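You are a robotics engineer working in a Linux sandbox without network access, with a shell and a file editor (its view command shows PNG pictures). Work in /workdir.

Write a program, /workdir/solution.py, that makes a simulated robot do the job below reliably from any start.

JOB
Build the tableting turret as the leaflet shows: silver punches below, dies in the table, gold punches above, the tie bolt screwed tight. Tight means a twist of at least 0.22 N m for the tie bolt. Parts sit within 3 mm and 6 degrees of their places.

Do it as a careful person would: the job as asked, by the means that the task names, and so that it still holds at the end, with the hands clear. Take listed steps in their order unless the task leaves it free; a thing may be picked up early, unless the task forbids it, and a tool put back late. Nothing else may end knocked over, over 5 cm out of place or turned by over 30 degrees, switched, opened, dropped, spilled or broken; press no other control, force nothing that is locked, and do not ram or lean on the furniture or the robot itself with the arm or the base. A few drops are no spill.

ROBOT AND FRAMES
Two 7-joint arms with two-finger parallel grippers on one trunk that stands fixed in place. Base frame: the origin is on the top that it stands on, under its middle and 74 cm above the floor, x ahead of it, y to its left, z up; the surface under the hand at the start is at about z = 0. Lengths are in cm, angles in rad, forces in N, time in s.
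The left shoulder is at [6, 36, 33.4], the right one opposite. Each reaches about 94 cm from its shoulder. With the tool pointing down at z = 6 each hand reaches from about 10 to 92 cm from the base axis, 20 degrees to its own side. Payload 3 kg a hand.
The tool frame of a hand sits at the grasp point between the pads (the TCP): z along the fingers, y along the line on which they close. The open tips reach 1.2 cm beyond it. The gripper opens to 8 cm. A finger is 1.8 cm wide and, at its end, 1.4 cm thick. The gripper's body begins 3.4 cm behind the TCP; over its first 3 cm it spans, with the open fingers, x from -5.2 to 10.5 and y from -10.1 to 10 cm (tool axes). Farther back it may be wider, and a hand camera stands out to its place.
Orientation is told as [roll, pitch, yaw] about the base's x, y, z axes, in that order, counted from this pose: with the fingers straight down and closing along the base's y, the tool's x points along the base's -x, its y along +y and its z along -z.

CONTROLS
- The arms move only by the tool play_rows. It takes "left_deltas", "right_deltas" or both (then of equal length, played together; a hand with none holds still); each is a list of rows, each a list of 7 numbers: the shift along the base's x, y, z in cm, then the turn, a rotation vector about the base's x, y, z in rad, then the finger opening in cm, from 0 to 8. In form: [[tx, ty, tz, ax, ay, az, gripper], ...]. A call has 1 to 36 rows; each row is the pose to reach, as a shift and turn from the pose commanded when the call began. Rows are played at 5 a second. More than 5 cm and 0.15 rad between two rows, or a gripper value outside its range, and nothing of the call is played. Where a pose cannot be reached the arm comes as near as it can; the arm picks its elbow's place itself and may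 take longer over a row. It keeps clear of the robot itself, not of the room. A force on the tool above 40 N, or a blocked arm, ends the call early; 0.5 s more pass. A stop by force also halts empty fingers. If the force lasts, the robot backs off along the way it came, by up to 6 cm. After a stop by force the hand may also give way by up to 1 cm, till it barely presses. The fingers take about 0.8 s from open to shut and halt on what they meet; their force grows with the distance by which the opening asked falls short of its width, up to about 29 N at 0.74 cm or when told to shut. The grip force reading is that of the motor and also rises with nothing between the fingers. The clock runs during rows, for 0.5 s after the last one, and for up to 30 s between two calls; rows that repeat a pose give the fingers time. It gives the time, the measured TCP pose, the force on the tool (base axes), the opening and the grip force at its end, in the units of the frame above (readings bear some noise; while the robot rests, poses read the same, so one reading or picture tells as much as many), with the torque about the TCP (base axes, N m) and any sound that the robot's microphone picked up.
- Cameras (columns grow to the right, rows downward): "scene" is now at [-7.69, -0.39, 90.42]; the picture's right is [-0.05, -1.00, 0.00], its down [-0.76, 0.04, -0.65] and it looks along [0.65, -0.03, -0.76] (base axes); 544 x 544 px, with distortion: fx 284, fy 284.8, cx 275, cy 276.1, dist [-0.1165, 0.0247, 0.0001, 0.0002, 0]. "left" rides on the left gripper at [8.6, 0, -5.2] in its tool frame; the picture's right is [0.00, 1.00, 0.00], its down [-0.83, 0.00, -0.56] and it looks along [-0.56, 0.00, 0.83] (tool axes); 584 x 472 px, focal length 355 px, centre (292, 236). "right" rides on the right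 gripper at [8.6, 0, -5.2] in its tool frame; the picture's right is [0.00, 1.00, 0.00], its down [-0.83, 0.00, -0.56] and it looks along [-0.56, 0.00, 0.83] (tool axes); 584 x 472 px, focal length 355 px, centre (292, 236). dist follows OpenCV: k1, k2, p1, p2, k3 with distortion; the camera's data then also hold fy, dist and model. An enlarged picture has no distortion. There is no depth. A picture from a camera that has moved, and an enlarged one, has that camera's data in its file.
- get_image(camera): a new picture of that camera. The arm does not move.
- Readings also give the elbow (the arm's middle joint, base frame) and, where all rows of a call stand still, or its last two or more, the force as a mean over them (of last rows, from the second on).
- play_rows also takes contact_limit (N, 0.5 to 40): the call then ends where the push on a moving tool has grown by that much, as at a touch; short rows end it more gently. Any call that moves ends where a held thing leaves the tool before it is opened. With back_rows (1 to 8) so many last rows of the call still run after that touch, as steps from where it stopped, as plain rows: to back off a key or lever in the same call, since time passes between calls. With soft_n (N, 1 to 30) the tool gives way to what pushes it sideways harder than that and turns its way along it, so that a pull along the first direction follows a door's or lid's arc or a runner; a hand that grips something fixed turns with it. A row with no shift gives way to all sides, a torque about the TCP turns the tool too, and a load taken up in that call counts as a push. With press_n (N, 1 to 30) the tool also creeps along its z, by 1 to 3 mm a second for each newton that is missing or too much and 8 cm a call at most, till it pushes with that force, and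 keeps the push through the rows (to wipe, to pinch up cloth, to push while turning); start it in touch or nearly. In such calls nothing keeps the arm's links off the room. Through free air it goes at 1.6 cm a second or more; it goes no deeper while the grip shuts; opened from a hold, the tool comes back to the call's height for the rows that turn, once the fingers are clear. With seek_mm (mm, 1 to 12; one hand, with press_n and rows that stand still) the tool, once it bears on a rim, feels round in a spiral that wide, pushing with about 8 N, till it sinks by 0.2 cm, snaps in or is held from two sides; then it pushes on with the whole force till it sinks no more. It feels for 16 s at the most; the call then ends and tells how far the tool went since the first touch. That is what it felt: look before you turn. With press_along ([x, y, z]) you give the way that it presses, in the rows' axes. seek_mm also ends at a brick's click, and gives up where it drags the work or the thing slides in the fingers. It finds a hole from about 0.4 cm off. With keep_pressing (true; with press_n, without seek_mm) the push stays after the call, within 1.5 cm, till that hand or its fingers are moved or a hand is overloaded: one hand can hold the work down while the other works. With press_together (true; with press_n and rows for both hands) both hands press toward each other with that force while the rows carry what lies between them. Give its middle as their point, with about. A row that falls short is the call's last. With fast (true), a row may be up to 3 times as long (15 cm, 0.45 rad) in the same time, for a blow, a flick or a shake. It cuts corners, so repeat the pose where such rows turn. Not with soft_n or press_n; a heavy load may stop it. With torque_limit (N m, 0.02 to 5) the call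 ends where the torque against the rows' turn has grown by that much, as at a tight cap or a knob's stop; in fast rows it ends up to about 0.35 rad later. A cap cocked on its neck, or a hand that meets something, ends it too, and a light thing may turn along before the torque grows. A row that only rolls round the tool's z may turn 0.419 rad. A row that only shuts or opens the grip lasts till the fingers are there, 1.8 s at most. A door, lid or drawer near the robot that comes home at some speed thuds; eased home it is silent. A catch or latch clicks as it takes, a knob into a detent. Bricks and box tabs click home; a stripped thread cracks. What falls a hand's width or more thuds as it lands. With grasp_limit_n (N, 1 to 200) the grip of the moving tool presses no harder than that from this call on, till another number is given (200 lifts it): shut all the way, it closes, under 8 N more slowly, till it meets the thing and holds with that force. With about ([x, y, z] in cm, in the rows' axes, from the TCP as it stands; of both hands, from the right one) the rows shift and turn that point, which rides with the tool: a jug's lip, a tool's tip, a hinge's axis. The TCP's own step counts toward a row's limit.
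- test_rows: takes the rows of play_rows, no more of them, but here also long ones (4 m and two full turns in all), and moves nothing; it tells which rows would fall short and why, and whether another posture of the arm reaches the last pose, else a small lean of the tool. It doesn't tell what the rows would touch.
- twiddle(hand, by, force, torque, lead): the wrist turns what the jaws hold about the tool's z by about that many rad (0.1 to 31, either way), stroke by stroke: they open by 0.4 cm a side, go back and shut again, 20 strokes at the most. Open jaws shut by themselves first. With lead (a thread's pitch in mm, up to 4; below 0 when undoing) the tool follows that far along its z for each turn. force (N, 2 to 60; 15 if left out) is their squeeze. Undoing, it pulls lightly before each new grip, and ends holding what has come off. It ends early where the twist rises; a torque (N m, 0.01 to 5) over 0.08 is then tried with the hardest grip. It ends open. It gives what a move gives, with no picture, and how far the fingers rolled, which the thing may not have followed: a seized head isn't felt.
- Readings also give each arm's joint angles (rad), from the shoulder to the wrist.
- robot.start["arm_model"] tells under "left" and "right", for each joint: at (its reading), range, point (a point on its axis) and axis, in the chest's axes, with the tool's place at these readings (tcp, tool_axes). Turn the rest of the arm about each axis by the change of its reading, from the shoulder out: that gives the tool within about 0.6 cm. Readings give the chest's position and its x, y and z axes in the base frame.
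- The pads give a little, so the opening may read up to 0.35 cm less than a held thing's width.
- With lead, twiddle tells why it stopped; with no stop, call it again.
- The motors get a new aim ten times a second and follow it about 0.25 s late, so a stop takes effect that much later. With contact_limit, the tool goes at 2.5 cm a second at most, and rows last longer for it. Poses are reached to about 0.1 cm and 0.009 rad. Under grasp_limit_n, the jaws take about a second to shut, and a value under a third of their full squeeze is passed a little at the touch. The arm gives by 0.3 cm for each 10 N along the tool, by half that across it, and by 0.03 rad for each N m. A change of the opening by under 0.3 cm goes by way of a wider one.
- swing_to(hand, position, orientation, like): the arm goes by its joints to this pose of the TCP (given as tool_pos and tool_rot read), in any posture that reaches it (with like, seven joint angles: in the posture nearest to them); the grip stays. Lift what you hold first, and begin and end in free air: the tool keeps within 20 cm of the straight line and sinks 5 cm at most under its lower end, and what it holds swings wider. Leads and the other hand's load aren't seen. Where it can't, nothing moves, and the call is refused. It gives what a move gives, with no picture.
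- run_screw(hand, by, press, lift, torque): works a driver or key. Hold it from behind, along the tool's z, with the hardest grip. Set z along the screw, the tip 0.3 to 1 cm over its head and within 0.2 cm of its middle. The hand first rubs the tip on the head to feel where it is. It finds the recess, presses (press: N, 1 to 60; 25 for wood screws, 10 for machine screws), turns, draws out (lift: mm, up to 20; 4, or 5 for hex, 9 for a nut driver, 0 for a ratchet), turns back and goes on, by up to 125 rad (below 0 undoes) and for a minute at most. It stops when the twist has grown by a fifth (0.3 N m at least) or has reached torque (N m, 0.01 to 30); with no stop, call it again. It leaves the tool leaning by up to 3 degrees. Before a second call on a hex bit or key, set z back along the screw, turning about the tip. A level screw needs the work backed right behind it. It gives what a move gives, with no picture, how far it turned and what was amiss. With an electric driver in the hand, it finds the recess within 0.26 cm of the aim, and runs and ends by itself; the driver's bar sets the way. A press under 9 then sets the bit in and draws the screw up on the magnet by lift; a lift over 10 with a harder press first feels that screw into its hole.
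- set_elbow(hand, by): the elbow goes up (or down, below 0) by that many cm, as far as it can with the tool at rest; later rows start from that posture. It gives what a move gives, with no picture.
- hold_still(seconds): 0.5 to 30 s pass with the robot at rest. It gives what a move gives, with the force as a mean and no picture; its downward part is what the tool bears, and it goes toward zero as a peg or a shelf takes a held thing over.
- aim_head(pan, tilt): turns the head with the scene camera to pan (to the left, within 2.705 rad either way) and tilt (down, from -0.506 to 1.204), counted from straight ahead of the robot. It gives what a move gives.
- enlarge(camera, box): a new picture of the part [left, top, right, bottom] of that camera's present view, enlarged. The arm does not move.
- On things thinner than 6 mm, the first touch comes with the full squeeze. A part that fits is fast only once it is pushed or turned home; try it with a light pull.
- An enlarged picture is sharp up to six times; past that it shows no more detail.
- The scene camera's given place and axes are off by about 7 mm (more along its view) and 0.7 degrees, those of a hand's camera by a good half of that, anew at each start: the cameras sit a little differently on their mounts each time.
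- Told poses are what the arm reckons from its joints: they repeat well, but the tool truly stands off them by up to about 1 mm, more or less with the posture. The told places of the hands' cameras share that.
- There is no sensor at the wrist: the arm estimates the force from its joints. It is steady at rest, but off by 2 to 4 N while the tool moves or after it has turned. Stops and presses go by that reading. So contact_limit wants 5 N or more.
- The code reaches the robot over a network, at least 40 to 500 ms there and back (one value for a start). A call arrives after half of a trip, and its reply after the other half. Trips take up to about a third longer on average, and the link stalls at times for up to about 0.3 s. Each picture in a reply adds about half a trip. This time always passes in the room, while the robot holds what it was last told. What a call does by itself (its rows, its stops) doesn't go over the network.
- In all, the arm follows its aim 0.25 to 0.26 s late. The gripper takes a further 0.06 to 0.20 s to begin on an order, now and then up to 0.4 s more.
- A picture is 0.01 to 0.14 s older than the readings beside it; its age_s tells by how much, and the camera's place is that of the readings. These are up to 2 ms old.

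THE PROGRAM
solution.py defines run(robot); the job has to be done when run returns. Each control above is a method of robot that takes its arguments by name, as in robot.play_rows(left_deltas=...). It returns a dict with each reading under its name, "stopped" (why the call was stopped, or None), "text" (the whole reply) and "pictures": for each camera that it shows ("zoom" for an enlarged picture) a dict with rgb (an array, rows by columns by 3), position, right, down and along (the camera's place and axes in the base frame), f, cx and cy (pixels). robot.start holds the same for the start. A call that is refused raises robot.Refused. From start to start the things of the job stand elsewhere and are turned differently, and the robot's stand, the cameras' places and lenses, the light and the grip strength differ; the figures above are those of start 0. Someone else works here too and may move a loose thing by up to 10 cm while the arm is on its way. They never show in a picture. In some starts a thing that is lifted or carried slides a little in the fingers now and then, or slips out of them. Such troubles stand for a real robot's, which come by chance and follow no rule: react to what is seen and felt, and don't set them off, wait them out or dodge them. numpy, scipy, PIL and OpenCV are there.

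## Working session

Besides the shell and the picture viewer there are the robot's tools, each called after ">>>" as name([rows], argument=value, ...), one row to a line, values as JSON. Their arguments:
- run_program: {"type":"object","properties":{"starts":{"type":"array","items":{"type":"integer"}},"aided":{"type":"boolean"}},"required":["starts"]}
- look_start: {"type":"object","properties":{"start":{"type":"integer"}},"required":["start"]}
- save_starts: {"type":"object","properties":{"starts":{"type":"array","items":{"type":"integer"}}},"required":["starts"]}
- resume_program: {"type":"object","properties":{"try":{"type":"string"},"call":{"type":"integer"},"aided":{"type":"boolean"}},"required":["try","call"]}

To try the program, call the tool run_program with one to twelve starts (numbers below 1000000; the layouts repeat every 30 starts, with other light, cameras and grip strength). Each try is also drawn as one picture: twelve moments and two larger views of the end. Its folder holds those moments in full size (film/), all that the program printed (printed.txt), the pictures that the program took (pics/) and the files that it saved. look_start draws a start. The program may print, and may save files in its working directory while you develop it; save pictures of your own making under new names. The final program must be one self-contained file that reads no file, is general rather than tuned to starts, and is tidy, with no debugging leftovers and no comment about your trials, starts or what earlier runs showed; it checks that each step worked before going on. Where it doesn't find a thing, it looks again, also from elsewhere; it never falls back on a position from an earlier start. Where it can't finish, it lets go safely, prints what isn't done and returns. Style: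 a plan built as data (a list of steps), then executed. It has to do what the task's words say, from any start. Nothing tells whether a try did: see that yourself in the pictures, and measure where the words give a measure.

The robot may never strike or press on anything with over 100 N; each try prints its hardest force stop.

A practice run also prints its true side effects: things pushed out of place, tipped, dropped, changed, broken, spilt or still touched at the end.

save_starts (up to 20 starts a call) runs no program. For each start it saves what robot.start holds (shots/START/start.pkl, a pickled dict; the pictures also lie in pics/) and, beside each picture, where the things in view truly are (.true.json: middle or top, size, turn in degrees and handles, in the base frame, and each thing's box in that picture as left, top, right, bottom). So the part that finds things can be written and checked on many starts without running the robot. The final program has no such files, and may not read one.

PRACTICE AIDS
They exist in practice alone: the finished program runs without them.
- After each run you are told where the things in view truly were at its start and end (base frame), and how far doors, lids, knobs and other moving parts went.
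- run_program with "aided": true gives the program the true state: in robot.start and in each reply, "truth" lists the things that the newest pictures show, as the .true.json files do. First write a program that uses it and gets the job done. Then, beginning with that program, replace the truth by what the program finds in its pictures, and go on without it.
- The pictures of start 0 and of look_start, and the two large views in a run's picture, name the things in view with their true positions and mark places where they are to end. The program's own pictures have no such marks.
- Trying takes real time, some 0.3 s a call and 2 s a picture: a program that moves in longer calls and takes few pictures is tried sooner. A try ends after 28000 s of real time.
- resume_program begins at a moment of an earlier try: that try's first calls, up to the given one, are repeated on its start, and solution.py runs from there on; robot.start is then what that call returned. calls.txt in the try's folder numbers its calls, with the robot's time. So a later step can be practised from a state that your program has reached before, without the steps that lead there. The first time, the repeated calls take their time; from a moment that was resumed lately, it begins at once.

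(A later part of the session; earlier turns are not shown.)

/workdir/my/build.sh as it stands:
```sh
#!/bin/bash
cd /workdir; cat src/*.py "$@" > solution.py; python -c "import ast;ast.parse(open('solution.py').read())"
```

```bash
cd /workdir; cat src/g_scene.py
```

```text
# ---------------------------------------------------------------- keeping track of the things

def attitudes(*tilts):
    """Ways for a camera or a tool to point down, so far from the plumb line."""
    return np.array([turn(azimuth * Z) @ turn(tilt * Y) @ turn(roll * Z) @ DOWN
                     for tilt in tilts for azimuth in around(8 if tilt else 1) for roll in around(8)])


VIEWS, SIDE_VIEWS = attitudes(0, 0.3, 0.55, 0.8), attitudes(0.85, 1.05, 1.25)
SWEEP = [np.array([x, y, 0]) for x, y in ((0, 24), (0, 0), (0, -24), (14, -36), (14, 36), (-14, 14), (-14, -14))]
SURE, LIKELY = 0.75, 0.55   # how well pictures have to bear a thing out
FAINT = 0.42                # and a fallen punch or the tie bolt, which hardly stand out from a dark bench
SLID = 0.55                 # a held part that is seen this far off has moved in the fingers
PROPPED = 4.5               # about this high lies a punch that has fallen on other things
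SEATED = 0.4                # a part that is seen this near to a place in a hole rests there


def area_round(point, reach):
    return np.clip([point[:2] - reach, point[:2] + reach], *BENCH)


def distinct(things):
    """The things in the order of their support, without those that stand where a surer one does."""
    kept = []
    for thing in sorted(things, key=lambda thing: -thing.support):
        if all(norm(thing.middle - other.middle) > 2.5 for other in kept):
            kept.append(thing)
    return kept


def clearance(thing, others):
    """The room between a part and the other things; below zero if they overlap."""
    centres = apply(thing.pose, thing.kind.balls[:, :3])
    return min((other.distance(centres) - thing.kind.balls[:, 3]).min() for other in others if other is not thing)


def reaches_into(part, hole):
    """Whether a part stands in a hole, or leans in it no more than the hole allows."""
    foot, axis = (part.pose - hole.pose)[:3, 3], part.pose[:3, 2]
    mouth = foot + axis * (hole.depth - foot[2]) / max(axis[2], 0.1)
    return -0.5 < foot[2] < hole.depth + 0.5 and norm(foot[:2]) < 1 and norm(mouth[:2]) < 0.6 + 0.2 * min(foot[2], 2)


class Scene:
    """What stands on the bench, and the looking that keeps this up to date."""

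    def __init__(self, robot):
        self.things = [Thing(POLE, pose())]
        self.arms = [Arm(name, robot, self.things) for name in ("left", "right")]
        for arm, other in zip(self.arms, self.arms[::-1]):
            arm.other = other
            self.things.append(Thing(PEDESTAL, pose(arm.kinematics.shoulder * [1, 1, 0])))
        self.lost = []              # things that are not where they were
        self.zone = BENCH           # the part of the bench that belongs to this job

    def all(self, *kinds):
        return [thing for thing in self.things if thing.kind in kinds]

    def solid(self, *but):
        return [thing for thing in self.things if thing.kind not in (UNSEEN, BEHIND_LEAFLET) and thing not in but]

    def look(self, point, distance, earlier=(), slant=0.0):
        """A picture of a point from about this distance and slant, and from elsewhere than the earlier pictures."""
        ways = -VIEWS[:, :3, 2]
        bias = 2.5 * np.abs(np.arccos(ways[:, 2].clip(0, 1)) - slant)
        for picture in earlier:
            bias += 4 * np.exp(-(norm(ways - unit(picture.eye - point), axis=1) / (0.3 + 0.4 * slant)) ** 2)
        return self.best_view(self.arms, point, distance, VIEWS, bias)

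    def side_view(self, arm):
        """A picture, by the other hand, of the foot of a held rod, across the plane in which that can swing."""
        point, ways = apply(arm.held.pose, [3 * Z])[0], -SIDE_VIEWS[:, :3, 2]
        bias = 5 * arm.hides(point, ways) - 6 * np.abs(ways @ arm.tool[:3, 1])
        return self.best_view([arm.other], point, 36, SIDE_VIEWS, bias)

    def best_view(self, arms, point, distance, views, bias):
        """A picture of a point by one of these arms, in the view that costs least with this bias."""
        for thing in self.solid(*self.lost):
            bias = bias + 3 * thing.hides(point - distance * views[:, :3, 2], point + Z, 0.3)
        for reach in (distance, 1.3 * distance, 1.7 * distance):
            options = []
            for arm in arms:
                costs, postures = arm.rate_poses(pose(point) @ views @ pose(-reach * Z) @ inv(arm.lens.mount))
                options.append((np.min(costs + bias), arm, postures[np.argmin(costs + bias)]))
            cost, arm, posture = min(options, key=lambda option: option[0])
            if np.isfinite(cost):
                arm.travel(posture)
                return arm.picture()
        raise Trouble("no camera can be brought to look there")

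    def close_ups(self, point, count=2):
        pictures = []
        for _ in range(count):
            pictures.append(self.look(point, 26, pictures, 0.55))
        return pictures

    # -- the first look round

    def survey(self):
        """Finds the racks and the leaflet, calibrates the cameras on the racks, and finds the loose parts."""
        unseen = Thing(UNSEEN, pose(28 * Z))
        self.things[:] = self.all(POLE, PEDESTAL) + [unseen]
        for arm in self.arms:
            arm.lens.error = np.zeros(7)
            arm.line(pose(max(44 - arm.tool[2, 3], 0) * Z) @ arm.aim, 20)
        views = (self.look(BENCH.mean(0) @ [X, Y] + offset, 55) for offset in SWEEP)
        overview = [next(views) for _ in range(3)]
        for kind, punch in STOCK.items():
            rack, = self.discover(kind, 1, BENCH, overview, views, self.judge_rack)
            self.things += [Thing(punch, slot.pose, slot) for slot in slots(rack, punch)]
        middle = np.mean([rack.pose[:3, 3] for rack in self.all(*STOCK)], axis=0)
        leaflet, = self.discover(LEAFLET, 1, area_round(middle, 22), overview, views,
                                 lambda guess, _: self.judge_apart(guess, overview))
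        self.things.append(Thing(BEHIND_LEAFLET, leaflet.pose))
        unseen.pose = pose(15 * Z)

        middle -= 16 * leaflet.pose[:3, 1]
        self.zone, close_ups = area_round(middle, np.array([36, 60])), []
        views = (self.look(middle - offset, 46) for offset in SWEEP)
        for arm in self.arms[::-1]:
            overview.append(next(views))
            close_ups += self.circle_rack(arm)
        overview.append(next(views))
        self.calibrate(overview + close_ups, 2.0)
        fit(leaflet, overview, self.solid(), 1.5)
        for kind, count in ((BASE, 1), (TABLE, 1), (GUIDE, 1), (TRAY, 0), (DIE, 4), (BOLT, 1)):
            self.discover(kind, count, self.zone, overview, views,
                          lambda guess, picture: self.judge_part(guess, picture, overview + close_ups))
        self.calibrate(overview + close_ups, 0.45)
        self.things.remove(unseen)

    def discover(self, kind, count, area, overview, views, judge):
        """Adds the things of a kind that the overview shows, taking more views until there are so many."""
        others, guesses, searched = self.solid(), [], 0
        while True:
            for picture in overview[searched:]:
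                for rest in [lying(kind), pose()] if kind is BOLT else [pose()]:
                    guesses += [(guess, picture) for guess in search(kind, rest, picture, area, others, 5 + 2 * count)]
            for guess, picture in guesses:
                guess.support = judge(guess, picture)
            found, searched = [], len(overview)
            DEBUG(kind.name, [(t.middle.round(1).tolist(), round(np.degrees(heading(t.pose))), round(float(t.support), 2)) for t in distinct([g for g, _ in guesses])[:count + 2]])
            for guess in distinct([guess for guess, _ in guesses]):
                if guess.support > 0.6 and (not kind.stack or clearance(guess, others) > -1):
                    found.append(guess)
            if len(found) >= count:
                self.things += found[:max(count, 1)]
                return found[:count]
            overview += [view for view in [next(views, None)] if view]
            if len(overview) == searched:
                raise Trouble(f"{count - len(found)} {kind.name} could not be found")

    def judge_rack(self, rack, picture):
        punches = [Thing(STOCK[rack.kind], slot.pose) for slot in slots(rack, STOCK[rack.kind])]
        stock = np.mean([fit(punch, [picture], [rack] + punches, 0.3) for punch in punches])
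        return (0.7 * fit(rack, [picture], self.solid() + punches, 0.3) + 0.3 * stock) ** 2

    def judge_apart(self, thing, pictures):
        """How well the pictures bear a thing out if each of them may have it in a slightly different place."""
        twins = [fit_nearby(thing, [picture], self.solid(), 1.2) for picture in pictures]
        shares = [visible_edges(picture, thing, self.solid())[2] + 1e-6 for picture in pictures]
        return np.average([twin.support for twin in twins], weights=shares)

    def judge_part(self, part, picture, pictures):
        if part.kind is BOLT and part.upright:
            top = pose(apply(part.pose, [BOLT.height * Z])[0])
            scan(part, top @ LEANS @ pose(-BOLT.height * Z), pictures, self.solid())
            return fit(part, pictures, self.solid(), 0.3, FREE)
        if part.kind is DIE and any(tray.distance(part.pose[None, :3, 3] + 0.1 * Z) < 0 for tray in self.all(TRAY)):
            ray = picture.eye - part.middle
            part.pose = pose(TRAY_FLOOR * ray / ray[2]) @ part.pose
        return fit(part, pictures, self.solid(), 0.4)

    def circle_rack(self, arm):
        """Pictures of a rack from several sides and heights."""
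        rounds = []
        for rack in self.all(*STOCK):
            way = rack.middle - arm.kinematics.shoulder
            rounds.append(arm.rate_poses(np.array([
                pose(rack.pose[:3, 3] + z * Z) @ turn((np.arctan2(way[1], way[0]) + arm.side * angle) * Z) @ DOWN
                for angle, z in ((1.6, 24), (0, 24), (-1.6, 24), (-3.1, 24), (-3.1, 38))])))
        costs, postures = min(rounds, key=lambda option: option[0].clip(0, 3).sum())
        pictures = []
        for posture in postures[np.isfinite(costs)]:
            arm.travel(posture)
            pictures.append(arm.picture())
        return pictures

    def calibrate(self, pictures, reach):
        """Corrects the cameras' mounts and the things' places until all pictures agree."""
        sightings, others = [], self.solid()
        for picture in pictures:
            for thing in self.all(*STOCK, *PLATES, UPPER, LOWER):
                if visible_edges(picture, thing, others)[2] > 0.4 and (reach < 1 or thing.kind is not LOWER):
                    twin = fit_nearby(thing, [picture], others, reach)
                    if twin.support > 0.7:
                        sightings += [replace(s, thing=thing) for s in sight(picture, twin, self.solid(thing), 0.1)]
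        if len(sightings) < 8:
            raise Trouble("the cameras could not be calibrated")
        for width in (3, 1, 0.3, 0.2):
            adjust(sightings, width, ON_TABLE, [arm.lens for arm in self.arms])
        DEBUG("calibrated", len(sightings), [(a.lens.error * [1, 1, 1, 100, 100, 100, 100]).round(2).tolist() for a in self.arms])

    # -- what sits where

    @property
    def base(self):
        return self.all(BASE)[0]

    def seated(self, *kinds):
        return [thing for kind in kinds for thing in self.all(kind) if thing.host is self.base]

    def vacant(self, kind, places):
        taken = [thing.place.pose for thing in self.all(kind) if thing.host and thing not in self.lost]
        return [place for place in places if all(norm((place.pose - T)[:2, 3]) > 1 for T in taken)]

    def open_seats(self, kind):
        seat = SEATS[kind]
        return self.vacant(kind, [Place(pose(station + seat.height * Z), self.base, seat.depth)
                                  for station in (STATIONS if seat.count > 1 else [0 * Z])])

    def open_slots(self, kind):
        return self.vacant(kind, slots(self.all(SLOTS[kind][0])[0], kind)) if kind in SLOTS else []

    def group(self, thing):
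        """The thing and all that sits together with it in the turret or a rack."""
        return [other for other in self.things if (other.host or other) is (thing.host or thing)]

    def shift(self, thing, new_pose):
        move = new_pose @ inv(thing.pose)
        for other in self.group(thing):
            other.pose = move @ other.pose

    # -- checking

    def confirm(self, thing, picture, reach):
        """Refines the place of a part that is about to be taken or has just been put on the bench."""
        twin = fit_nearby(thing, [picture], self.solid(), reach)
        DEBUG("   seen", r2(twin.support), "moved", r2(twin.middle - thing.middle), SPY.true(twin))
        if twin.support < (FAINT if thing.kind is BOLT or thing.streaky else 0.5):
            raise Trouble(f"the {thing.kind.name} is not where it should be", *filter(None, [thing.host, thing]))
        if thing.upright and not thing.kind.period:
            twin.pose = pose(twin.middle - thing.middle) @ thing.pose
        thing.pose = twin.pose

    def confirm_host(self, host, pictures):
        """Refines the place of the turret or a rack, if the pictures show enough of it from above."""
        face = host.pose[:3, 3] + host.kind.face * Z
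        pictures = [picture for picture in pictures if unit(picture.eye - face)[2] > 0.4]
        if not pictures:
            return
        share = max(visible_edges(picture, host, self.solid())[2] for picture in pictures)
        twin = fit_nearby(host, pictures, self.solid(), 0.75 if share > 0.5 else 0.3)
        DEBUG("   host", r2(share), r2(twin.support), "moved", r2(twin.middle - host.middle), SPY.true(twin))
        if twin.support > LIKELY and share > 0.28:
            self.shift(host, twin.pose)
        elif share > 0.5:
            raise Trouble(f"the {host.kind.name} is not where it should be", host)

    def confirm_grip(self, arm, picture, host):
        """Tells whether a part that hovers over its host is held as it was taken, and corrects the hold if not."""
        thing, others = arm.held, self.solid(arm.held)
        if abs(arm.grip[2, 1]) > 0.9:           # held by its faces, a die cannot swing
            return True
        twin = fit_in_hand(thing, arm.tool, [picture], others)
        gain = twin.support - fit(replace(thing), [picture], others, 0.12, 0.04 * FREE)
        DEBUG("   held", SPY.true(thing), "grip", r2(deviation(twin, thing.pose)), r2(twin.support), r2(gain), "w", arm.width)
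        if deviation(twin, thing.pose) < SLID or twin.support < SURE or gain < 0.08:
            twin = thing
        if host and thing.kind in RODS and (twin is not thing or lean(DOWN @ arm.grip) > 0.7):
            twin = self.witness(arm, picture, host) or twin
        unmoved = deviation(twin, thing.pose) < SLID
        thing.pose, arm.grip = twin.pose, inv(twin.pose) @ arm.tool
        if not unmoved:
            arm.hold = replace(arm.hold, tool=arm.grip)
        return unmoved

    def witness(self, arm, picture, host):
        """A twin of the held rod as the other hand's camera shows it over its host, or None."""
        with suppress(Trouble):
            view = self.side_view(arm)
            seen = fit_nearby(host, [view], self.solid(), 0.45)
            if seen.support > LIKELY:
                view.told_pose = pose(host.middle - seen.middle) @ view.told_pose
            twin = fit_in_hand(arm.held, arm.tool, [picture, view], self.solid(arm.held))
            DEBUG("   witness", r2(seen.support), r2(host.middle - seen.middle), "across", r2(unit(view.eye - twin.middle) @ arm.tool[:3, 1]), "sup", r2(twin.support), r2(support(view, twin, self.solid(arm.held))), "foot", r2((twin.pose - arm.held.pose)[:3, 3]), "lean", r2(np.degrees(lean(twin.pose)), 1), SPY.true(twin))
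            if support(view, twin, self.solid(arm.held))[0] > 0.45:
                return twin
        return None

    def rests(self, part, pictures):
        """Whether the pictures show a part all the way down in its hole."""
        others = self.solid(part)
        twin = fit_in_hole(part, pictures, others)
        DEBUG("   rest", part.kind.name, r2(twin.support), "moved", r2(twin.middle - part.middle), SPY.true(part))
        return twin.support > 0.6 and deviation(twin, part.pose) < 0.3 and not is_mere_hole(twin, pictures, others)

    def confirm_rest(self, part, pictures):
        """Checks that a part rests in its hole, and looks closer if the pictures leave doubt."""
        place = part.place
        if not self.rests(part, pictures):
            self.find(part)
            if not part.host or deviation(part, place.pose) > SEATED:
                raise Trouble(f"the {part.kind.name} does not rest at its place")

    # -- finding again

    def find(self, *things):
        """Finds these things and all that are lost, looking where they should be and then ever farther off."""
        self.lost += things
        while self.lost:
            thing, finds = self.lost[0], []
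            sure = min(SURE + 0.08 * thing.losses, 0.92)
            for views, lead in self.leads(thing):
                if all(norm(lead.middle - spot) > 2.5 for spot, _ in finds):
                    with suppress(Trouble):
                        finds.append((lead.middle, self.examine(thing, lead)))
                if any(found.support > max(sure - 0.02 * views, LIKELY) for _, found in finds):
                    break
            best = max((found for _, found in finds), key=lambda found: found.support, default=None)
            if not best or best.support < LIKELY:
                raise Trouble(f"the {thing.kind.name} could not be found")
            self.adopt(thing, best)
            thing.losses += 1
            self.lost = [other for other in self.lost if other is not thing]
            DEBUG("   found", thing.kind.name, r2(thing.middle), "lean", r2(np.degrees(lean(thing.pose))), bool(thing.host), SPY.true(thing))

    def leads(self, thing):
        """Things that may be the lost one, each with the number of views from above that it took."""
        yield 0, thing
        last = thing.middle * [1, 1, 0]
        ways = {hole: norm(hole.pose[:2, 3] - last[:2]) for hole in self.holes(thing.kind)}
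        if min(ways.values(), default=np.inf) < 8:
            yield 0, Thing(thing.kind, min(ways, key=ways.get).pose)
        spots = sorted(spots_in(self.zone + [[12, 16], [0, -16]], 25), key=lambda spot: norm(spot - last))
        pictures = []
        for spot in [last, last] + spots:
            with suppress(Trouble):
                pictures.append(self.look(spot, 45, pictures))
                for guess in distinct(self.guesses(thing, pictures[-1], spot, 26))[:2]:
                    if guess.support > 0.5:
                        yield len(pictures), guess

    def bystanders(self, thing):
        """The things that are known to be where they were, even if this one has moved."""
        return self.solid(*self.lost, *(self.group(thing) if thing.kind.period else []))

    def guesses(self, thing, picture, point, reach):
        """What looks like the thing, resting level on the bench or on another thing near this point."""
        kind, others = thing.kind, self.bystanders(thing)
        near, rests = area_round(point, reach), [pose()] if kind.period else [pose(), lying(kind)]
        places = [(rest, near) for rest in rests]
        if kind in (TABLE, GUIDE):
            places.append((pose(SEATS[kind].height * Z), near))
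        if kind in PUNCHES:
            places.append((pose(PROPPED * Z) @ lying(kind), near))
        for other in self.all(TRAY, *PLATES, *STOCK) if kind in (DIE, LOWER) else []:
            if norm((other.middle - point)[:2]) < reach + other.kind.radius:
                level = TRAY_FLOOR if other.kind is TRAY else other.pose[2, 3] + other.kind.face
                places += [(pose(level * Z) @ rest, area_round(other.middle, other.kind.radius + 2))
                           for rest in (rests if kind is DIE else [pose()])]
        return [guess for rest, area in places for guess in search(kind, rest, picture, area, others, 4)
                if not self.behind_leaflet(guess) and (guess.streaky or self.can_rest(guess, others))]

    def behind_leaflet(self, part):
        x, y, _ = apply(inv(self.all(LEAFLET)[0].pose), [part.middle])[0]
        return abs(x) < 24 and y > 2

    def holes(self, kind):
        return self.open_seats(kind) + self.open_slots(kind) if kind in SEATS else []

    def can_rest(self, part, others):
        """Whether a part has room where it is, and something under it; parts can reach into their holes."""
        centres, radii = apply(part.pose, part.kind.balls[:, :3]), part.kind.balls[:, 3]
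        if any(reaches_into(part, hole) for hole in self.holes(part.kind)):
            return gaps(centres, radii, [other for other in others if other.kind is part.kind]).min() > -0.7
        room = gaps(centres, radii, others)
        if room.min(initial=0) < -0.7:
            return False
        touching = room < 0.6
        borne = touching & (gaps(centres - 0.3 * Z, radii, others) < room - 0.2)
        footing = ((centres[touching] - part.middle) @ SPINS[:, :3, 0].T).max(0, initial=-np.inf).min()
        return part.kind.period > 0 or (borne.any() and footing > -2)

    def examine(self, thing, lead):
        """The best account of the thing that close views of a lead give; a plain one counts for more."""
        kind, others = thing.kind, self.bystanders(thing)
        pictures = self.close_ups(lead.middle, 3 if kind in RODS else 2)
        guesses = [self.guesses(thing, picture, lead.middle, 7 + kind.size) for picture in pictures]
        level = [guess for guess in sum(guesses, []) if not (guess.streaky and guess.middle[2] > PROPPED)]
        fits = distinct([fit_nearby(guess, pictures, others, 0.45) for guess in distinct(level)[:5] + [lead]])
        parts = [Thing(kind, hole.pose, hole) for hole in self.holes(kind)]
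        parts = [part for part in parts if norm(part.middle - lead.middle) < 10]
        stuck = [Thing(kind, pose((part.place.depth - 0.3) * Z) @ part.pose) for part in parts if kind is LOWER]
        fits += parts + stuck + [fit_in_hole(part, pictures, others) for part in parts]
        options = [(0.12 if twin.host else 0.1 if twin.streaky else 0.05, twin) for twin in fits if twin.support]
        options += [(0, fit_toppled(part, pictures, others)) for part in stuck]
        for k, own in enumerate(guesses if kind in SEATS else []):
            seeds = distinct([guess for guess in own if guess.streaky])[:3]
            seeds += [twin for twin in fits if not (k and kind in RODS and (twin.upright or twin.streaky))]
            options += [(0, fit_freely(seed, pictures[k:] + pictures[:k], others)) for seed in seeds]
        for twin in distinct(fits) if kind is DIE else []:
            options += [(0, replace(die, support=die.support - 0.05))
                        for die in tumbled(kind, twin.middle, pictures, others, 4)]
        for _, twin in options:
            twin.support -= 0.025 * max(norm((twin.middle - lead.middle)[:2]) - 6, 0)
            if not twin.host and sorted(visible_edges(picture, twin, others)[2] for picture in pictures)[-2] < 0.3:
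                twin.support *= 0.8
            if not self.can_rest(twin, others):         # a falling punch may have pushed other things aside
                twin.support *= 0.88 * (twin.streaky and abs(twin.pose[2, 2]) < 0.4 and twin.middle[2] > 0.8)
        options = [(bonus + twin.support, twin) for bonus, twin in options
                   if twin.support > 0 and not self.behind_leaflet(twin) and not is_mere_hole(twin, pictures, others)]
        DEBUG("   examined", r2(lead.middle, 1), [(r2(t.middle, 1), round(np.degrees(lean(t.pose))), r2(s)) for s, t in sorted(options, key=lambda o: -o[0])[:3]])
        return max(options, key=lambda option: option[0], default=(0, replace(lead, support=0)))[1]

    def adopt(self, thing, found):
        """Takes over where a thing was found; a plate that is still on the turret shows where that has gone."""
        kind, T = thing.kind, found.pose
        if kind.period:
            spin = heading(thing.pose) - heading(T)
            T = T @ turn((spin - wrap(spin, kind.period)) * Z)
            level = pose(T[:3, 3] * [1, 1, 0] + thing.pose[2, 3] * Z) @ turn(heading(T) * Z)
            if kind not in SEATS or (thing.host and deviation(found, level) < SEATED):
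                return self.shift(thing, level)
        thing.pose, thing.place = T, None
        for hole in self.holes(kind):
            if deviation(thing, hole.pose) < SEATED:
                thing.pose, thing.place = hole.pose, hole
```

```bash
cd /workdir; sed -n 1,300p src/h_job.py
```

```text
# ---------------------------------------------------------------- the work

BOLT_PITCH_MM, BOLT_TRAVEL, BOLT_TORQUE = 1.25, 0.52, 0.38
SEEK_ON_RIM_MM, SEEK_INSIDE_MM = 4, 2
HUB_HEIGHT = GUIDE.height - GUIDE.face          # a bolt that sinks so far and no more stands beside the hub
DRAG_LIFT, ON_SITE = 0.5, 1.5
PORTABLE = (TABLE, GUIDE, DIE, BOLT)            # these may be carried out of the base's way
NUDGES, SHOVES = (4.0, 6.5), (5.0, 9.0, 13.0, 17.0)     # how far a part is pushed sideways, and a rod lengthwise
AWKWARD, RELAY_COST = 5.0, 1.0                  # a grasp that costs more is weighed against taking the part twice
ROOM_TO_WORK = 17.0         # nothing is put down this near to the turret's axis
UPRIGHT_REACH, TILTED_REACH = 76.0, 82.5        # from a shoulder, for work on top of the turret


class Job:
    """The skills with which the turret is built."""

    def __init__(self, robot):
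        self.scene = Scene(robot)
        self.arms, self.things = self.scene.arms, self.scene.things
        self.surveyed = self.tight = False
        self.site = None            # where the turret is built
        self.failures = 0           # how often the present step has gone wrong
        self.random = np.random.default_rng(0)

    @property
    def base(self):
        return self.scene.base

    def loose(self, kind):
        return [thing for thing in self.scene.all(kind) if thing.host is not self.base]

    def due(self, kind):
        """The parts of a kind that may be fitted next: any loose one, unless one is astray on the turret."""
        strays = [thing for thing in self.loose(kind) if norm((thing.pose - self.base.pose)[:2, 3]) < BASE.radius]
        return strays or self.loose(kind)

    def above(self, kind):
        """The parts in the turret that come after this kind."""
        return self.scene.seated(*list(SEATS)[list(SEATS).index(kind) + 1:])

    def seats(self, kind):
        """The open seats for a kind of part, the farthest first."""
        side = np.sign(sum(thing.middle[1] for thing in self.loose(kind)))
        return sorted(self.scene.open_seats(kind), key=lambda place: place.pose[:2, 3] @ [-1, 0.5 * side])

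    # -- choosing

    def takings(self, thing, things=None):
        """Each arm's ratings for taking a part, shuffled a little once a step has failed again."""
        others = [other for other in things or self.things if other is not thing]
        ratings = {arm: rate_taking(arm, thing, others) for arm in self.arms}
        for costs, _ in ratings.values():
            chance = self.random.random(costs.shape) + self.random.random((len(costs), 1))
            costs += 0.6 * max(self.failures - 1, 0) * chance
        return ratings

    def leavings(self, place, *parts):
        return {arm: rate_leaving(arm, HOLDS[parts[0].kind], place, arm.obstacles(*parts)) for arm in self.arms}

    def awkwardness(self, thing, spots, for_both=False):
        """How hard a part would be to take from each of these spots on the bench, for one hand or for both."""
        room = np.min([other.distance(spots + z * Z) for other in self.things if other is not thing for z in (0.3, 8)],
                      axis=0) - thing.kind.radius
        reach = np.array([norm((spots - arm.kinematics.shoulder)[:, :2], axis=1) for arm in self.arms])
        strain = (np.abs(reach - 58) - 16).clip(0)
        costs = (strain.max(0) if for_both else 0.5 * strain.min(0)) - room.clip(0, 10)
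        return np.where(room < 1, np.inf, costs + (ROOM_TO_WORK - norm(spots - self.site, axis=1)).clip(0))

    def resting_places(self, thing):
        """Free places where a part can be put down and taken up anew or by the other hand, the handiest first."""
        spots = spots_in(self.scene.zone + [[6, 10], [-6, -10]], 2)
        spots = spots[norm(spots - self.site, axis=1) > ROOM_TO_WORK]
        way = 0.05 * norm(spots - thing.middle, axis=1)
        spots = spots[cheapest(spots, way + self.awkwardness(thing, spots), 8, 10)
                      + cheapest(spots, way + self.awkwardness(thing, spots, True), 5, 6)]
        rests = [] if thing.kind in (BOLT, UPPER) else [pose()]
        rests += [turn(angle * Z) @ lying(thing.kind) for angle in around(4) if thing.kind not in PLATES]
        places = [Place(pose(spot) @ rest) for spot in spots for rest in rests
                  if clearance(Thing(thing.kind, pose(spot) @ rest), self.scene.solid(thing)) > 1]
        holes = self.scene.open_slots(thing.kind)
        return holes + places if thing.kind is UPPER else places + holes

    def relay(self, thing, takings, leavings=None):
        """A grasp and a new resting place for a part, such that it can go on from there to be left so; or None."""
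        for place in self.resting_places(thing) if possible(takings) else []:
            if deviation(thing, place.pose) < 2:
                continue
            grasp = carrying_grasp(thing.kind, takings, self.leavings(place, thing), False)
            if grasp and leavings:
                others = [other for other in self.things if other is not thing]
                retakings = self.takings(Thing(thing.kind, place.pose, place), others)
                onward = carrying_grasp(thing.kind, retakings, leavings, thing.kind in PLATES)
                grasp = onward and replace(grasp, cost=grasp.cost + RELAY_COST + onward.cost)
            if grasp:
                return grasp, place
        return None

    def choose(self, kind):
        """The part to be moved next, its grasp, and the seat or resting place that it goes to; or None."""
        parts = {thing: self.takings(thing) for thing in self.due(kind)}
        parts = {thing: takings for thing, takings in parts.items() if possible(takings)}
        for seat in self.seats(kind) if parts else []:
            leavings = self.leavings(seat, *parts)
            grasps = {thing: carrying_grasp(kind, takings, leavings, kind in PLATES)
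                      for thing, takings in parts.items() if possible(leavings)}
            for thing in sorted(grasps, key=lambda part: (bool(part.host), grasps[part].cost if grasps[part] else 99)):
                ways = [(grasps[thing], seat)] if grasps[thing] else []
                if not ways or grasps[thing].cost > AWKWARD:
                    ways += filter(None, [self.relay(thing, parts[thing], leavings)])
                if ways:
                    return thing, *min(ways, key=lambda way: way[0].cost)
        return None

    def foresee(self, move):
        """With the base moved so: the parts that no hand could take in their turn, and the seats that want a relay."""
        things = [thing for thing in self.things if thing is not self.base] + [Thing(BASE, pose(move) @ self.base.pose)]
        stranded, remote = [], []
        for kind in SEATS:
            takings = {part: self.takings(part, things) for part in self.loose(kind) if not part.host}
            takers = [arm for arm in self.arms if any(possible({arm: rating[arm]}) for rating in takings.values())]
            stranded += [part for part in takings if not possible(takings[part])]
            things = [thing for thing in things if thing not in self.loose(kind)]
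            for seat in self.seats(kind):
                seat = Place(pose(move) @ seat.pose, None, seat.depth)
                if takers and not possible({arm: rate_leaving(arm, HOLDS[kind], seat, things) for arm in takers}):
                    remote.append(seat)
                things.append(Thing(kind, seat.pose))
        return stranded, remote

    def sites(self):
        """Spots for the base, the best first: close by, under an upright hand, and in the way of no loose part."""
        moves = spots_in([[-24, -20], [4, 20]], 0.5)
        spots = self.base.pose[:3, 3] + moves
        near, far = np.sort([norm((spots - arm.kinematics.shoulder)[:, :2], axis=1) for arm in self.arms], axis=0)
        costs = 3 + norm(moves, axis=1) + 2 * (near - UPRIGHT_REACH + 2).clip(0)
        for other in self.scene.solid(self.base):
            costs[other.distance(spots + 0.8 * Z) < BASE.radius + 0.8] += 6 if other.kind in PORTABLE else np.inf
        costs = np.where(moves.any(1), costs, 0) + np.where(near > UPRIGHT_REACH, np.inf, (far - TILTED_REACH).clip(0))
        queue = [(costs[index], index, False) for index in cheapest(moves, costs, 3, 16)]
        while queue:
            cost, index, weighed = heapq.heappop(queue)
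            if weighed:
                yield spots[index]
            else:
                stranded, remote = self.foresee(spots[index] - self.base.pose[:3, 3])
                DEBUG("site", r2(moves[index]), r2(cost), [t.kind.name for t in stranded], len(remote))
                heapq.heappush(queue, (cost + 8 * len(stranded + remote), index, True))

    def in_the_way(self, thing, move):
        """The things that a part would run into if it slid so."""
        stops = [replace(thing, pose=pose(share * move + 0.1 * Z) @ thing.pose) for share in np.linspace(0, 1, 9)]
        rooms = {other: [clearance(stop, [other]) for stop in stops] for other in self.scene.solid(thing)}
        return [other for other, room in rooms.items() if min(room) < min(room[0] - 0.05, 0.5)]

    # -- handling

    def take(self, thing, grasp, lift):
        arm, hold = grasp.arm, grasp.hold
        DEBUG("take", thing.kind.name, r2(thing.middle, 1), arm.name, "cost", r2(grasp.cost), "w", hold.width, "tilt", round(180 - np.degrees(lean(hold.tool))))
        arm.opening = max(arm.opening, hold.opening)
        arm.travel(grasp.posture)
        self.scene.confirm(thing, arm.picture(), 0.45)
        goal = thing.pose @ hold.tool
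        arm.opening = hold.opening
        if not (arm.line(goal @ pose(-4 * Z), 4) and arm.line(goal, contact_limit=10)):
            if norm((goal - arm.tool)[:3, 3]) > 0.4:
                arm.shunned.append(arm.q)
                raise Trouble(f"the {arm.name} hand did not get to the {thing.kind.name}", thing)
        arm.fingers(0)
        DEBUG("   shut", arm.width, "err", r2((arm.tool - goal)[:3, 3]), "F", r2(arm.force, 1))
        if abs(arm.width - hold.width) > 0.4:
            raise Trouble(f"the fingers did not close on the {thing.kind.name}", thing)
        tool = inv(thing.pose) @ arm.tool
        centred = tool @ pose((inv(tool) @ hold.tool)[:3, 3] * Y)
        arm.held, arm.hold, arm.grip = thing, hold, pose(centred[:3, 3], hold.tool[:3, :3])
        thing.place = None
        if not arm.line(pose(lift * Z) @ arm.aim, 6):
            raise Trouble(f"the {thing.kind.name} did not come up")

    def hover(self, arm, place):
        """Carries the held part to above a place, and returns the spin with which it is to be left there."""
        thing = arm.held
        costs, postures = (rated[0] for rated in rate_leaving(arm, [arm.hold], place, arm.obstacles()))
        costs += 1.5 * arm.effort(postures[:, 2])
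        if thing.kind in PLATES and place.host:
            costs[np.arange(len(SPINS)) % (len(SPINS) // 4) > 0] = np.inf
        if np.isinf(costs.min()):
            raise Trouble(f"there is no room to put the {thing.kind.name} down")
        DEBUG("   put", r2(place.pose[:3, 3], 1), "cost", r2(costs.min()))
        arm.travel(postures[costs.argmin(), 2])
        return SPINS[costs.argmin()]

    def put(self, arm, place):
        thing = arm.held
        host = self.scene.all(SEATS[thing.kind].guide)[0] if place.host is self.base else place.host
        for _ in range(2):
            spin, picture = self.hover(arm, place), arm.picture()
            if host:
                self.scene.confirm_host(host, [picture])
            if self.scene.confirm_grip(arm, picture, host):
                break
        self.lower(arm, place.pose @ spin @ arm.grip, place.depth, min(arm.hold.short, place.depth))
        self.release(arm)
        thing.pose, picture = place.pose @ spin, arm.picture()
        if host:
            thing.place = place
            self.scene.confirm_host(thing if thing.kind in PLATES else host, [picture])
            self.scene.confirm_rest(thing, [picture])
        else:
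            self.scene.confirm(thing, picture, 0.9)

    def lower(self, arm, goal, depth, short):
        """Lowers the held part until it bears or is so much short of its goal, feeling for the hole if need be."""
        def above(height):
            return pose(height * Z) @ goal

        arm.line(above(depth + 1.6), 5)
        end, seeks = short or -0.4, []
        while True:
            for height, speed in ((max(depth - 0.7, end), 1.0), (end, 2.0)):
                if arm.aim[2, 3] > goal[2, 3] + height + 0.05 and not arm.line(above(height), speed, contact_limit=8):
                    break
            height = arm.tool[2, 3] - goal[2, 3]
            DEBUG("   lowered; left", r2(height - short), "err", r2((arm.tool - goal)[:2, 3]), "F", r2(arm.force, 1))
            seeks.append(SEEK_ON_RIM_MM if height > max(depth - 0.8, 1.0) else SEEK_INSIDE_MM)
            if height < short + 0.3 or not depth or (seeks.count(SEEK_INSIDE_MM) > 1 and height < 0.62 * depth):
                return
            if len(seeks) > 2 or (arm.held.kind is BOLT and abs(depth - height - HUB_HEIGHT) < 1):
                raise Trouble(f"the {arm.held.kind.name} did not go in")
            arm.stay(3, press_n=10, seek_mm=seeks[-1], press_along=[0, 0, -1])
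            arm.aim, drift = arm.tool, (arm.tool - goal)[:3, 3] * [1, 1, 0]
            if norm(drift) > 0.8:
                raise Trouble(f"the {arm.held.kind.name} slid past its hole")
            goal = pose(drift) @ goal

    def release(self, arm):
        arm.held = None
        arm.fingers(arm.hold.opening)
        arm.line(arm.aim @ pose(-STAND_OFF * Z))

    def move(self, thing, grasp, place):
        self.take(thing, grasp, lift_of(thing, self.scene.solid(thing)))
        self.put(grasp.arm, place)

    def put_aside(self, thing):
        """Carries a part to a handier place, and tells whether a hand could do that."""
        relay = self.relay(thing, self.takings(thing))
        if relay:
            self.move(thing, *relay)
        return bool(relay)

    def set_down(self, arm):
        """Puts the held part at a resting place; failing that, lowers it until it bears and lets go."""
        thing = arm.held
        if thing is not self.base and self.failures < 3:
            arm.line(pose(lift_of(thing, arm.obstacles()) * Z) @ arm.aim, contact_limit=15)
            for place in self.resting_places(thing)[self.failures:]:
                if possible({arm: rate_leaving(arm, [arm.hold], place, arm.obstacles())}):
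                    return self.put(arm, place)
        self.scene.lost.append(thing)
        arm.line(pose(-thing.pose[2, 3] * Z) @ arm.tool, contact_limit=8)
        self.release(arm)

    def slide(self, thing, move):
        """Slides a part straight along the bench in one grasp, and tells whether a hand could do that."""
        choices, ratings = HOLDS[thing.kind], {}
        for arm in self.arms:
            stops = [pose(share * move) @ thing.pose for share in np.linspace(0, 1, 5)]
            costs, postures = map(np.array, zip(*[
                rate_holds(arm, choices, [stop] * len(choices), stop, arm.obstacles(thing)) for stop in stops]))
            costs[:, np.abs(np.diff(postures[..., 1, :], axis=0)).max((0, 3)) > 0.7] = np.inf
            ratings[arm] = costs.max(0) + [[hold.cost] for hold in choices], postures[0]
        grasp = cheapest_grasp(choices, ratings)
        if grasp:
            arm = grasp.arm
            self.take(thing, grasp, DRAG_LIFT)
            DEBUG('   drag', r2(move[:2], 1))
            arm.line(pose(move) @ arm.aim, 2.5, contact_limit=20)
            arm.line(pose(-DRAG_LIFT * Z) @ arm.aim, 1)
            self.release(arm)
            thing.pose = pose(thing.pose[:3, 3] * [1, 1, 0]) @ turn(heading(thing.pose) * Z)
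            self.scene.confirm(thing, arm.picture(), 0.9)
        return bool(grasp)

    def drag(self, thing, spot):
        """Slides a part to a spot, in stages if need be, and tells whether it got there."""
        for _ in range(5):
            if not any(self.slide(thing, share * (spot - thing.pose[:3, 3])) for share in (1, 0.7, 0.45, 0.25)):
                break
            if norm(spot - thing.pose[:3, 3]) < ON_SITE:
                return True
        return False

    def pushes(self, thing):
        """Ways to push a die or a lying rod into the open, the best first: first point, direction and length."""
        axis, ways = unit(thing.pose[:3, 2] * [1, 1, 0]), SPINS[:, :3, 0]
        pushes = [(thing.middle, way, length, 1) for way in ways for length in NUDGES]
        if thing.kind in RODS:
            ends = apply(thing.pose, [1.5 * Z, (thing.kind.height - 1) * Z])
            pushes = [(end, way, length, 1) for end, way in zip(ends, (axis, -axis)) for length in SHOVES]
```

```bash
cd /workdir; sed -n 300,520p src/h_job.py
```

```text
            pushes = [(end, way, length, 1) for end, way in zip(ends, (axis, -axis)) for length in SHOVES]
            pushes += [(end, way, length, 0.5) for end in ends for way in ways[np.abs(ways @ axis) < 0.55]
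                       for length in NUDGES]
        moves = np.array([share * length * way for _, way, length, share in pushes] + [0 * X])
        costs = self.awkwardness(thing, thing.middle * [1, 1, 0] + moves) + 0.1 * norm(moves, axis=1)
        for index in np.argsort(costs)[:np.sum(costs < costs[-1])]:
            spot, way, length, share = pushes[index]
            for gap in () if self.in_the_way(thing, share * moves[index]) else (1.6, 1.1):
                DEBUG("   push", r2(spot), r2(way), length, share)
                yield (spot + (thing.distance(spot[None] - 2 * way)[0] - 2 - gap) * way) * [1, 1, 0], way, length

    def nudge(self, thing):
        """Pushes a part that cannot be taken with the shut fingers, and tells whether a hand could do that."""
        balls, others = hand_balls(0), self.arms[0].obstacles(thing)
        tools = np.array([pose((0.15 - hand_room(view, balls, [])) * Z) @ view for view in VIEWS])
        tools = tools[tools[:, 2, 3] < 1.8]
        for start, way, length in self.pushes(thing):
            stops = [(0, HOVER + 1), *((on, 0) for on in np.linspace(0, length, int(2 + length / 3))),
                     (length - 0.3, HOVER + 1)]
            paths = np.stack([pose(start + on * way + up * Z) @ turn(np.arctan2(way[1], way[0]) * Z) @ tools
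                              for on, up in stops], axis=1)
            paths = paths[hand_room(paths[:, 1], balls, others + [thing]) > 0.1]
            paths = paths[hand_room(paths, balls, others).min(1) > 0]
            rated = [(arm, *arm.rate(paths, others)) for arm in self.arms]
            arm, rating, postures = min(rated, key=lambda option: option[1].min(initial=np.inf))
            if np.isfinite(rating).any():
                DEBUG('   drag nudge', r2(start), r2(way), length, r2(rating.min()))
                arm.fingers(0)
                arm.travel(postures[rating.argmin(), 0])
                arm.line(paths[rating.argmin(), 1], 2, contact_limit=10)
                arm.line(paths[rating.argmin(), -2], 2, contact_limit=10)
                arm.line(pose((HOVER + 1) * Z - 0.3 * way) @ arm.aim, 4)
                thing.pose = pose(0.7 * length * way) @ thing.pose
                self.scene.find(thing)
                return True
        return False

    # -- the steps

    def free_hands(self):
        for arm in self.arms:
            if arm.held:
                self.set_down(arm)
            if not arm.opening:
                arm.fingers(max(arm.width + PLAY, 3))
            if hand_room(arm.tool, arm.balls(), self.scene.solid()) < 1:
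                arm.line(arm.aim @ pose(-5 * Z))

    def find_parts(self):
        if not self.surveyed:
            self.scene.survey()
            self.surveyed = True
        self.scene.find()

    def bring_base_within_reach(self):
        if self.scene.seated(*SEATS) or (self.site is not None and norm(self.base.pose[:3, 3] - self.site) < ON_SITE):
            return
        for self.site in self.sites():
            move = self.site - self.base.pose[:3, 3]
            cleared = (other.kind in PORTABLE and self.put_aside(other) for other in self.in_the_way(self.base, move))
            if norm(move) < 0.4 or (all(cleared) and self.drag(self.base, self.site)):
                return
        raise Trouble("the turret base cannot be brought within reach", self.base)

    def lay_out(self):
        """Moves aside the parts that the growing turret would put out of reach."""
        for thing in self.foresee(0 * X)[0]:
            self.put_aside(thing)

    def install(self, kind, count):
        """Seats parts of a kind until so many of them are in the turret."""
        for _ in range(6):
            if len(self.scene.seated(kind)) >= count or not self.advance(kind):
                break
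        if len(self.scene.seated(kind)) < count:
            doubtful = [part for part in self.due(kind) if not part.host]
            raise Trouble(f"no {kind.name} can be taken to its seat", *doubtful)

    def advance(self, kind):
        """Moves a part of this kind to its seat or to a handier place, and tells whether a hand could do that."""
        if not all(part.kind in PLATES and self.put_aside(part) for part in self.above(kind)[::-1]):
            return False
        choice = self.choose(kind) or self.turn_round(kind) and self.choose(kind)
        if choice:
            self.move(*choice)
        return bool(choice) or any(self.free(part) for part in self.due(kind) if not part.host)

    def free(self, part):
        """Gives a hemmed-in part more room by moving a loose neighbour or the part; tells whether that was done."""
        rooms = {other: clearance(part, [other]) for kind in SEATS for other in self.loose(kind)
                 if other is not part and not other.host}
        neighbours = [other for other in sorted(rooms, key=rooms.get) if rooms[other] < 4]
        pushable = part.kind is DIE or not part.upright
        return any(map(self.put_aside, neighbours + [part])) or (pushable and self.nudge(part))

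    def turn_round(self, kind):
        """Counts the other face of each lying die as its top, and tells whether there is such a die."""
        dies = [part for part in self.loose(kind) if kind is DIE and not part.upright]
        for die in dies:
            die.pose = die.pose @ pose(DIE.height * Z) @ turn(np.pi * X)
        return bool(dies)

    def inspect(self, *kinds):
        """Checks from two sides that the parts of these kinds sit right, unless later ones cover them already."""
        if not self.above(kinds[-1]):
            pictures = self.scene.close_ups(np.mean([part.middle for part in self.scene.seated(kinds[-1])], axis=0))
            for part in self.scene.all(*kinds):
                if part.kind in PLATES:
                    self.scene.confirm_host(part, pictures)
            for part in self.scene.seated(*kinds):
                self.scene.confirm_rest(part, pictures)

    def tighten(self):
        if self.tight:
            return
        bolt, = self.scene.all(BOLT)
        hold, options = holds(11.9, 3.5, (0,))[0], []
        for arm in self.arms:
            costs, postures = (rated[0] for rated in rate_leaving(arm, [hold], Place(bolt.pose), arm.obstacles(bolt)))
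            costs += 0.3 * np.abs(postures[:, 1, 6] - (arm.kinematics.low[6] + arm.kinematics.high[6]) / 2)
            options.append((costs.clip(0, 9).mean(), costs.min(), arm, costs.argmin(), postures))
        _, cost, arm, spin, postures = min(options, key=lambda option: option[0])
        if np.isinf(cost):
            raise Trouble("no hand can stand upright over the tie bolt")
        arm.travel(postures[spin, 0])
        self.scene.confirm_host(self.scene.all(GUIDE)[0], [arm.picture()])
        goal = bolt.pose @ SPINS[spin] @ hold.tool
        arm.opening = hold.opening
        if not (arm.line(goal @ pose(-2.5 * Z), 5) and arm.line(goal, contact_limit=10)):
            raise Trouble("the hand did not get to the tie bolt's knob", bolt)
        for _ in range(4):
            reply = arm.call("twiddle", hand=arm.name, by=31, force=15, torque=BOLT_TORQUE, lead=BOLT_PITCH_MM)
            if reply["stopped"]:
                break
        arm.aim, arm.opening = arm.tool, max(float(arm.width), hold.opening)
        arm.line(pose(STAND_OFF * Z) @ arm.aim)
        if "torque" not in str(reply["stopped"]):
            raise Trouble("the tie bolt did not come tight", bolt)
        bolt.pose = pose(-BOLT_TRAVEL * Z) @ bolt.place.pose
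        self.tight = (self.scene.rests(bolt, [arm.picture()])
                      or self.scene.rests(bolt, self.scene.close_ups(goal[:3, 3])))
        if not self.tight:
            raise Trouble("the tie bolt is not screwed down")

    def stand_clear(self):
        for arm in self.arms:
            arm.park()


# ---------------------------------------------------------------- the plan

@dataclass(frozen=True)
class Step:
    what: str
    skill: callable
    arguments: tuple = ()


def fitting(kind):
    count = SEATS[kind].count
    return [Step(f"fit {kind.name} {k} of {count}" if count > 1 else f"fit the {kind.name}", Job.install, (kind, k))
            for k in range(1, count + 1)]


FREE_HANDS = Step("free the hands", Job.free_hands)
PLAN = [
    FREE_HANDS,
    Step("find the parts", Job.find_parts),
    Step("bring the turret base within reach", Job.bring_base_within_reach),
    Step("lay out the parts within reach", Job.lay_out),
    *fitting(LOWER),
    Step("check the lower punches", Job.inspect, (BASE, LOWER)),
    *fitting(TABLE),
    Step("check the die table over the punches", Job.inspect, (LOWER, TABLE)),
    *fitting(DIE),
    Step("check the dies", Job.inspect, (TABLE, DIE)),
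    *fitting(GUIDE),
    *fitting(BOLT),
    Step("screw the tie bolt tight", Job.tighten),
    *fitting(UPPER),
    Step("check the upper punches", Job.inspect, (GUIDE, UPPER)),
]
WIND_DOWN = [FREE_HANDS, Step("take the hands clear", Job.stand_clear)]
TRIES = 6


def carry_out(job, plan):
    """Does the steps in their order and returns those that are not done.

    A step that is done already does nothing, so after trouble the plan is gone through from its beginning.
    """
    failures, done, step = Counter(), set(), plan[0]
    while failures[step] < TRIES:
        try:
            for step in plan:
                job.failures = failures[step]
                DEBUG_STEP(job, step, done)
                step.skill(job, *step.arguments)
                done.add(step)
            return []
        except Exception as trouble:
            DEBUG("UNEXPECTED" * (not isinstance(trouble, Trouble)), "" if isinstance(trouble, Trouble) else traceback.format_exc())
            print(f"{step.what}: {trouble}")
            job.scene.lost += getattr(trouble, "lost", ())
            failures[step] += 1
            DEBUG("TROUBLE", trouble, keep(job, step))
    return [other for other in plan if other is step or other not in done]


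def run(robot):
    job = Job(robot)
    undone = carry_out(job, PLAN) + carry_out(job, WIND_DOWN)
    print("Not done: " + "; ".join(step.what for step in undone) if undone else "The turret is built.")
```

```bash
cd /workdir; cat my/ed.py; cat my/resume.py | head -60; cat my/reex2.py; ls -la src; ls runs | tail -5
```

```text
def sub(f,a,b,n=1):
    s=open(f).read(); assert a in s,(f,a); open(f,'w').write(s.replace(a,b,n))
def between(f,a,b,new):
    s=open(f).read(); i=s.index(a); j=s.index(b,i) if b else len(s); open(f,'w').write(s[:i]+new+s[j:])
A,B,C,D,E,F,G,H=['/workdir/src/'+n+'.py' for n in 'a_head b_things c_kin d_vision e_motion f_grasp g_scene h_job'.split()]
# resume.py run call [steps] [extra files]: builds a solution.py that goes on from a kept state
import sys,pickle,base64,os
S=pickle.load(open(f'/workdir/runs/{sys.argv[1]}/states.pkl','rb'));n=int(sys.argv[2])
open('/tmp/res.py','w').write(f'\nRESUME={(n,base64.b64encode(S[n]),int(sys.argv[3]) if len(sys.argv)>3 else 99)!r}\n')
os.system('/workdir/my/build.sh my/spy.py /tmp/res.py my/dev.py '+' '.join(sys.argv[4:]))
# re-runs the examines that ended at these calls:  run:n,n,...
exec(open('/workdir/my/st.py').read())
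DEBUG=lambda *a:None
for a in sys.argv[1:]:
    run,ns=a.split(':');S=states(run)
    for n,l in lines(run,'examined'):
        if str(n) not in ns.split(','): continue
        at=eval(re.search(r'examined (\[.*?\])',l)[1]);P=logpics(run,range(n-9,n+1))[-2:];j=state_before(S,n-1)
        if not j.scene.lost: j.scene.lost=[t for t in j.things if norm(t.middle-at)<.3]
        if not j.scene.lost: continue
        t=j.scene.lost[0];j.scene.close_ups=lambda p,c=2:P
        lead=t if norm(t.middle-at)<.2 else Thing(t.kind,pose(np.array(at)-t.kind.height/2*Z)); t0=time.time()
        f=j.scene.examine(t,lead);print(run[9:],n,t.kind.name[:5],'->',r2(f.middle,1),round(np.degrees(lean(f.pose))),r2(f.support),SPY.true(f,(P[0].truth or [])+(P[1].truth or [])) if f.support>.5 else '',round(time.time()-t0),flush=True)
total 140
drwxr-xr-x 2 agent agent  4096 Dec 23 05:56 .
drwxr-xr-x 8 agent agent  4096 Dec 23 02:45 ..
-rw-r--r-- 1 agent agent  2844 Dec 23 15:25 a_head.py
-rw-r--r-- 1 agent agent 12557 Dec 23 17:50 b_things.py
-rw-r--r-- 1 agent agent  6096 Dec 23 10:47 c_kin.py
-rw-r--r-- 1 agent agent 24299 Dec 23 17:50 d_vision.py
-rw-r--r-- 1 agent agent 13838 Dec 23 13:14 e_motion.py
-rw-r--r-- 1 agent agent  6954 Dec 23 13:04 f_grasp.py
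-rw-r--r-- 1 agent agent 24728 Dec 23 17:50 g_scene.py
-rw-r--r-- 1 agent agent 27115 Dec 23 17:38 h_job.py
040_start40
040_start42
040_start43
040_start45
040_start46
```

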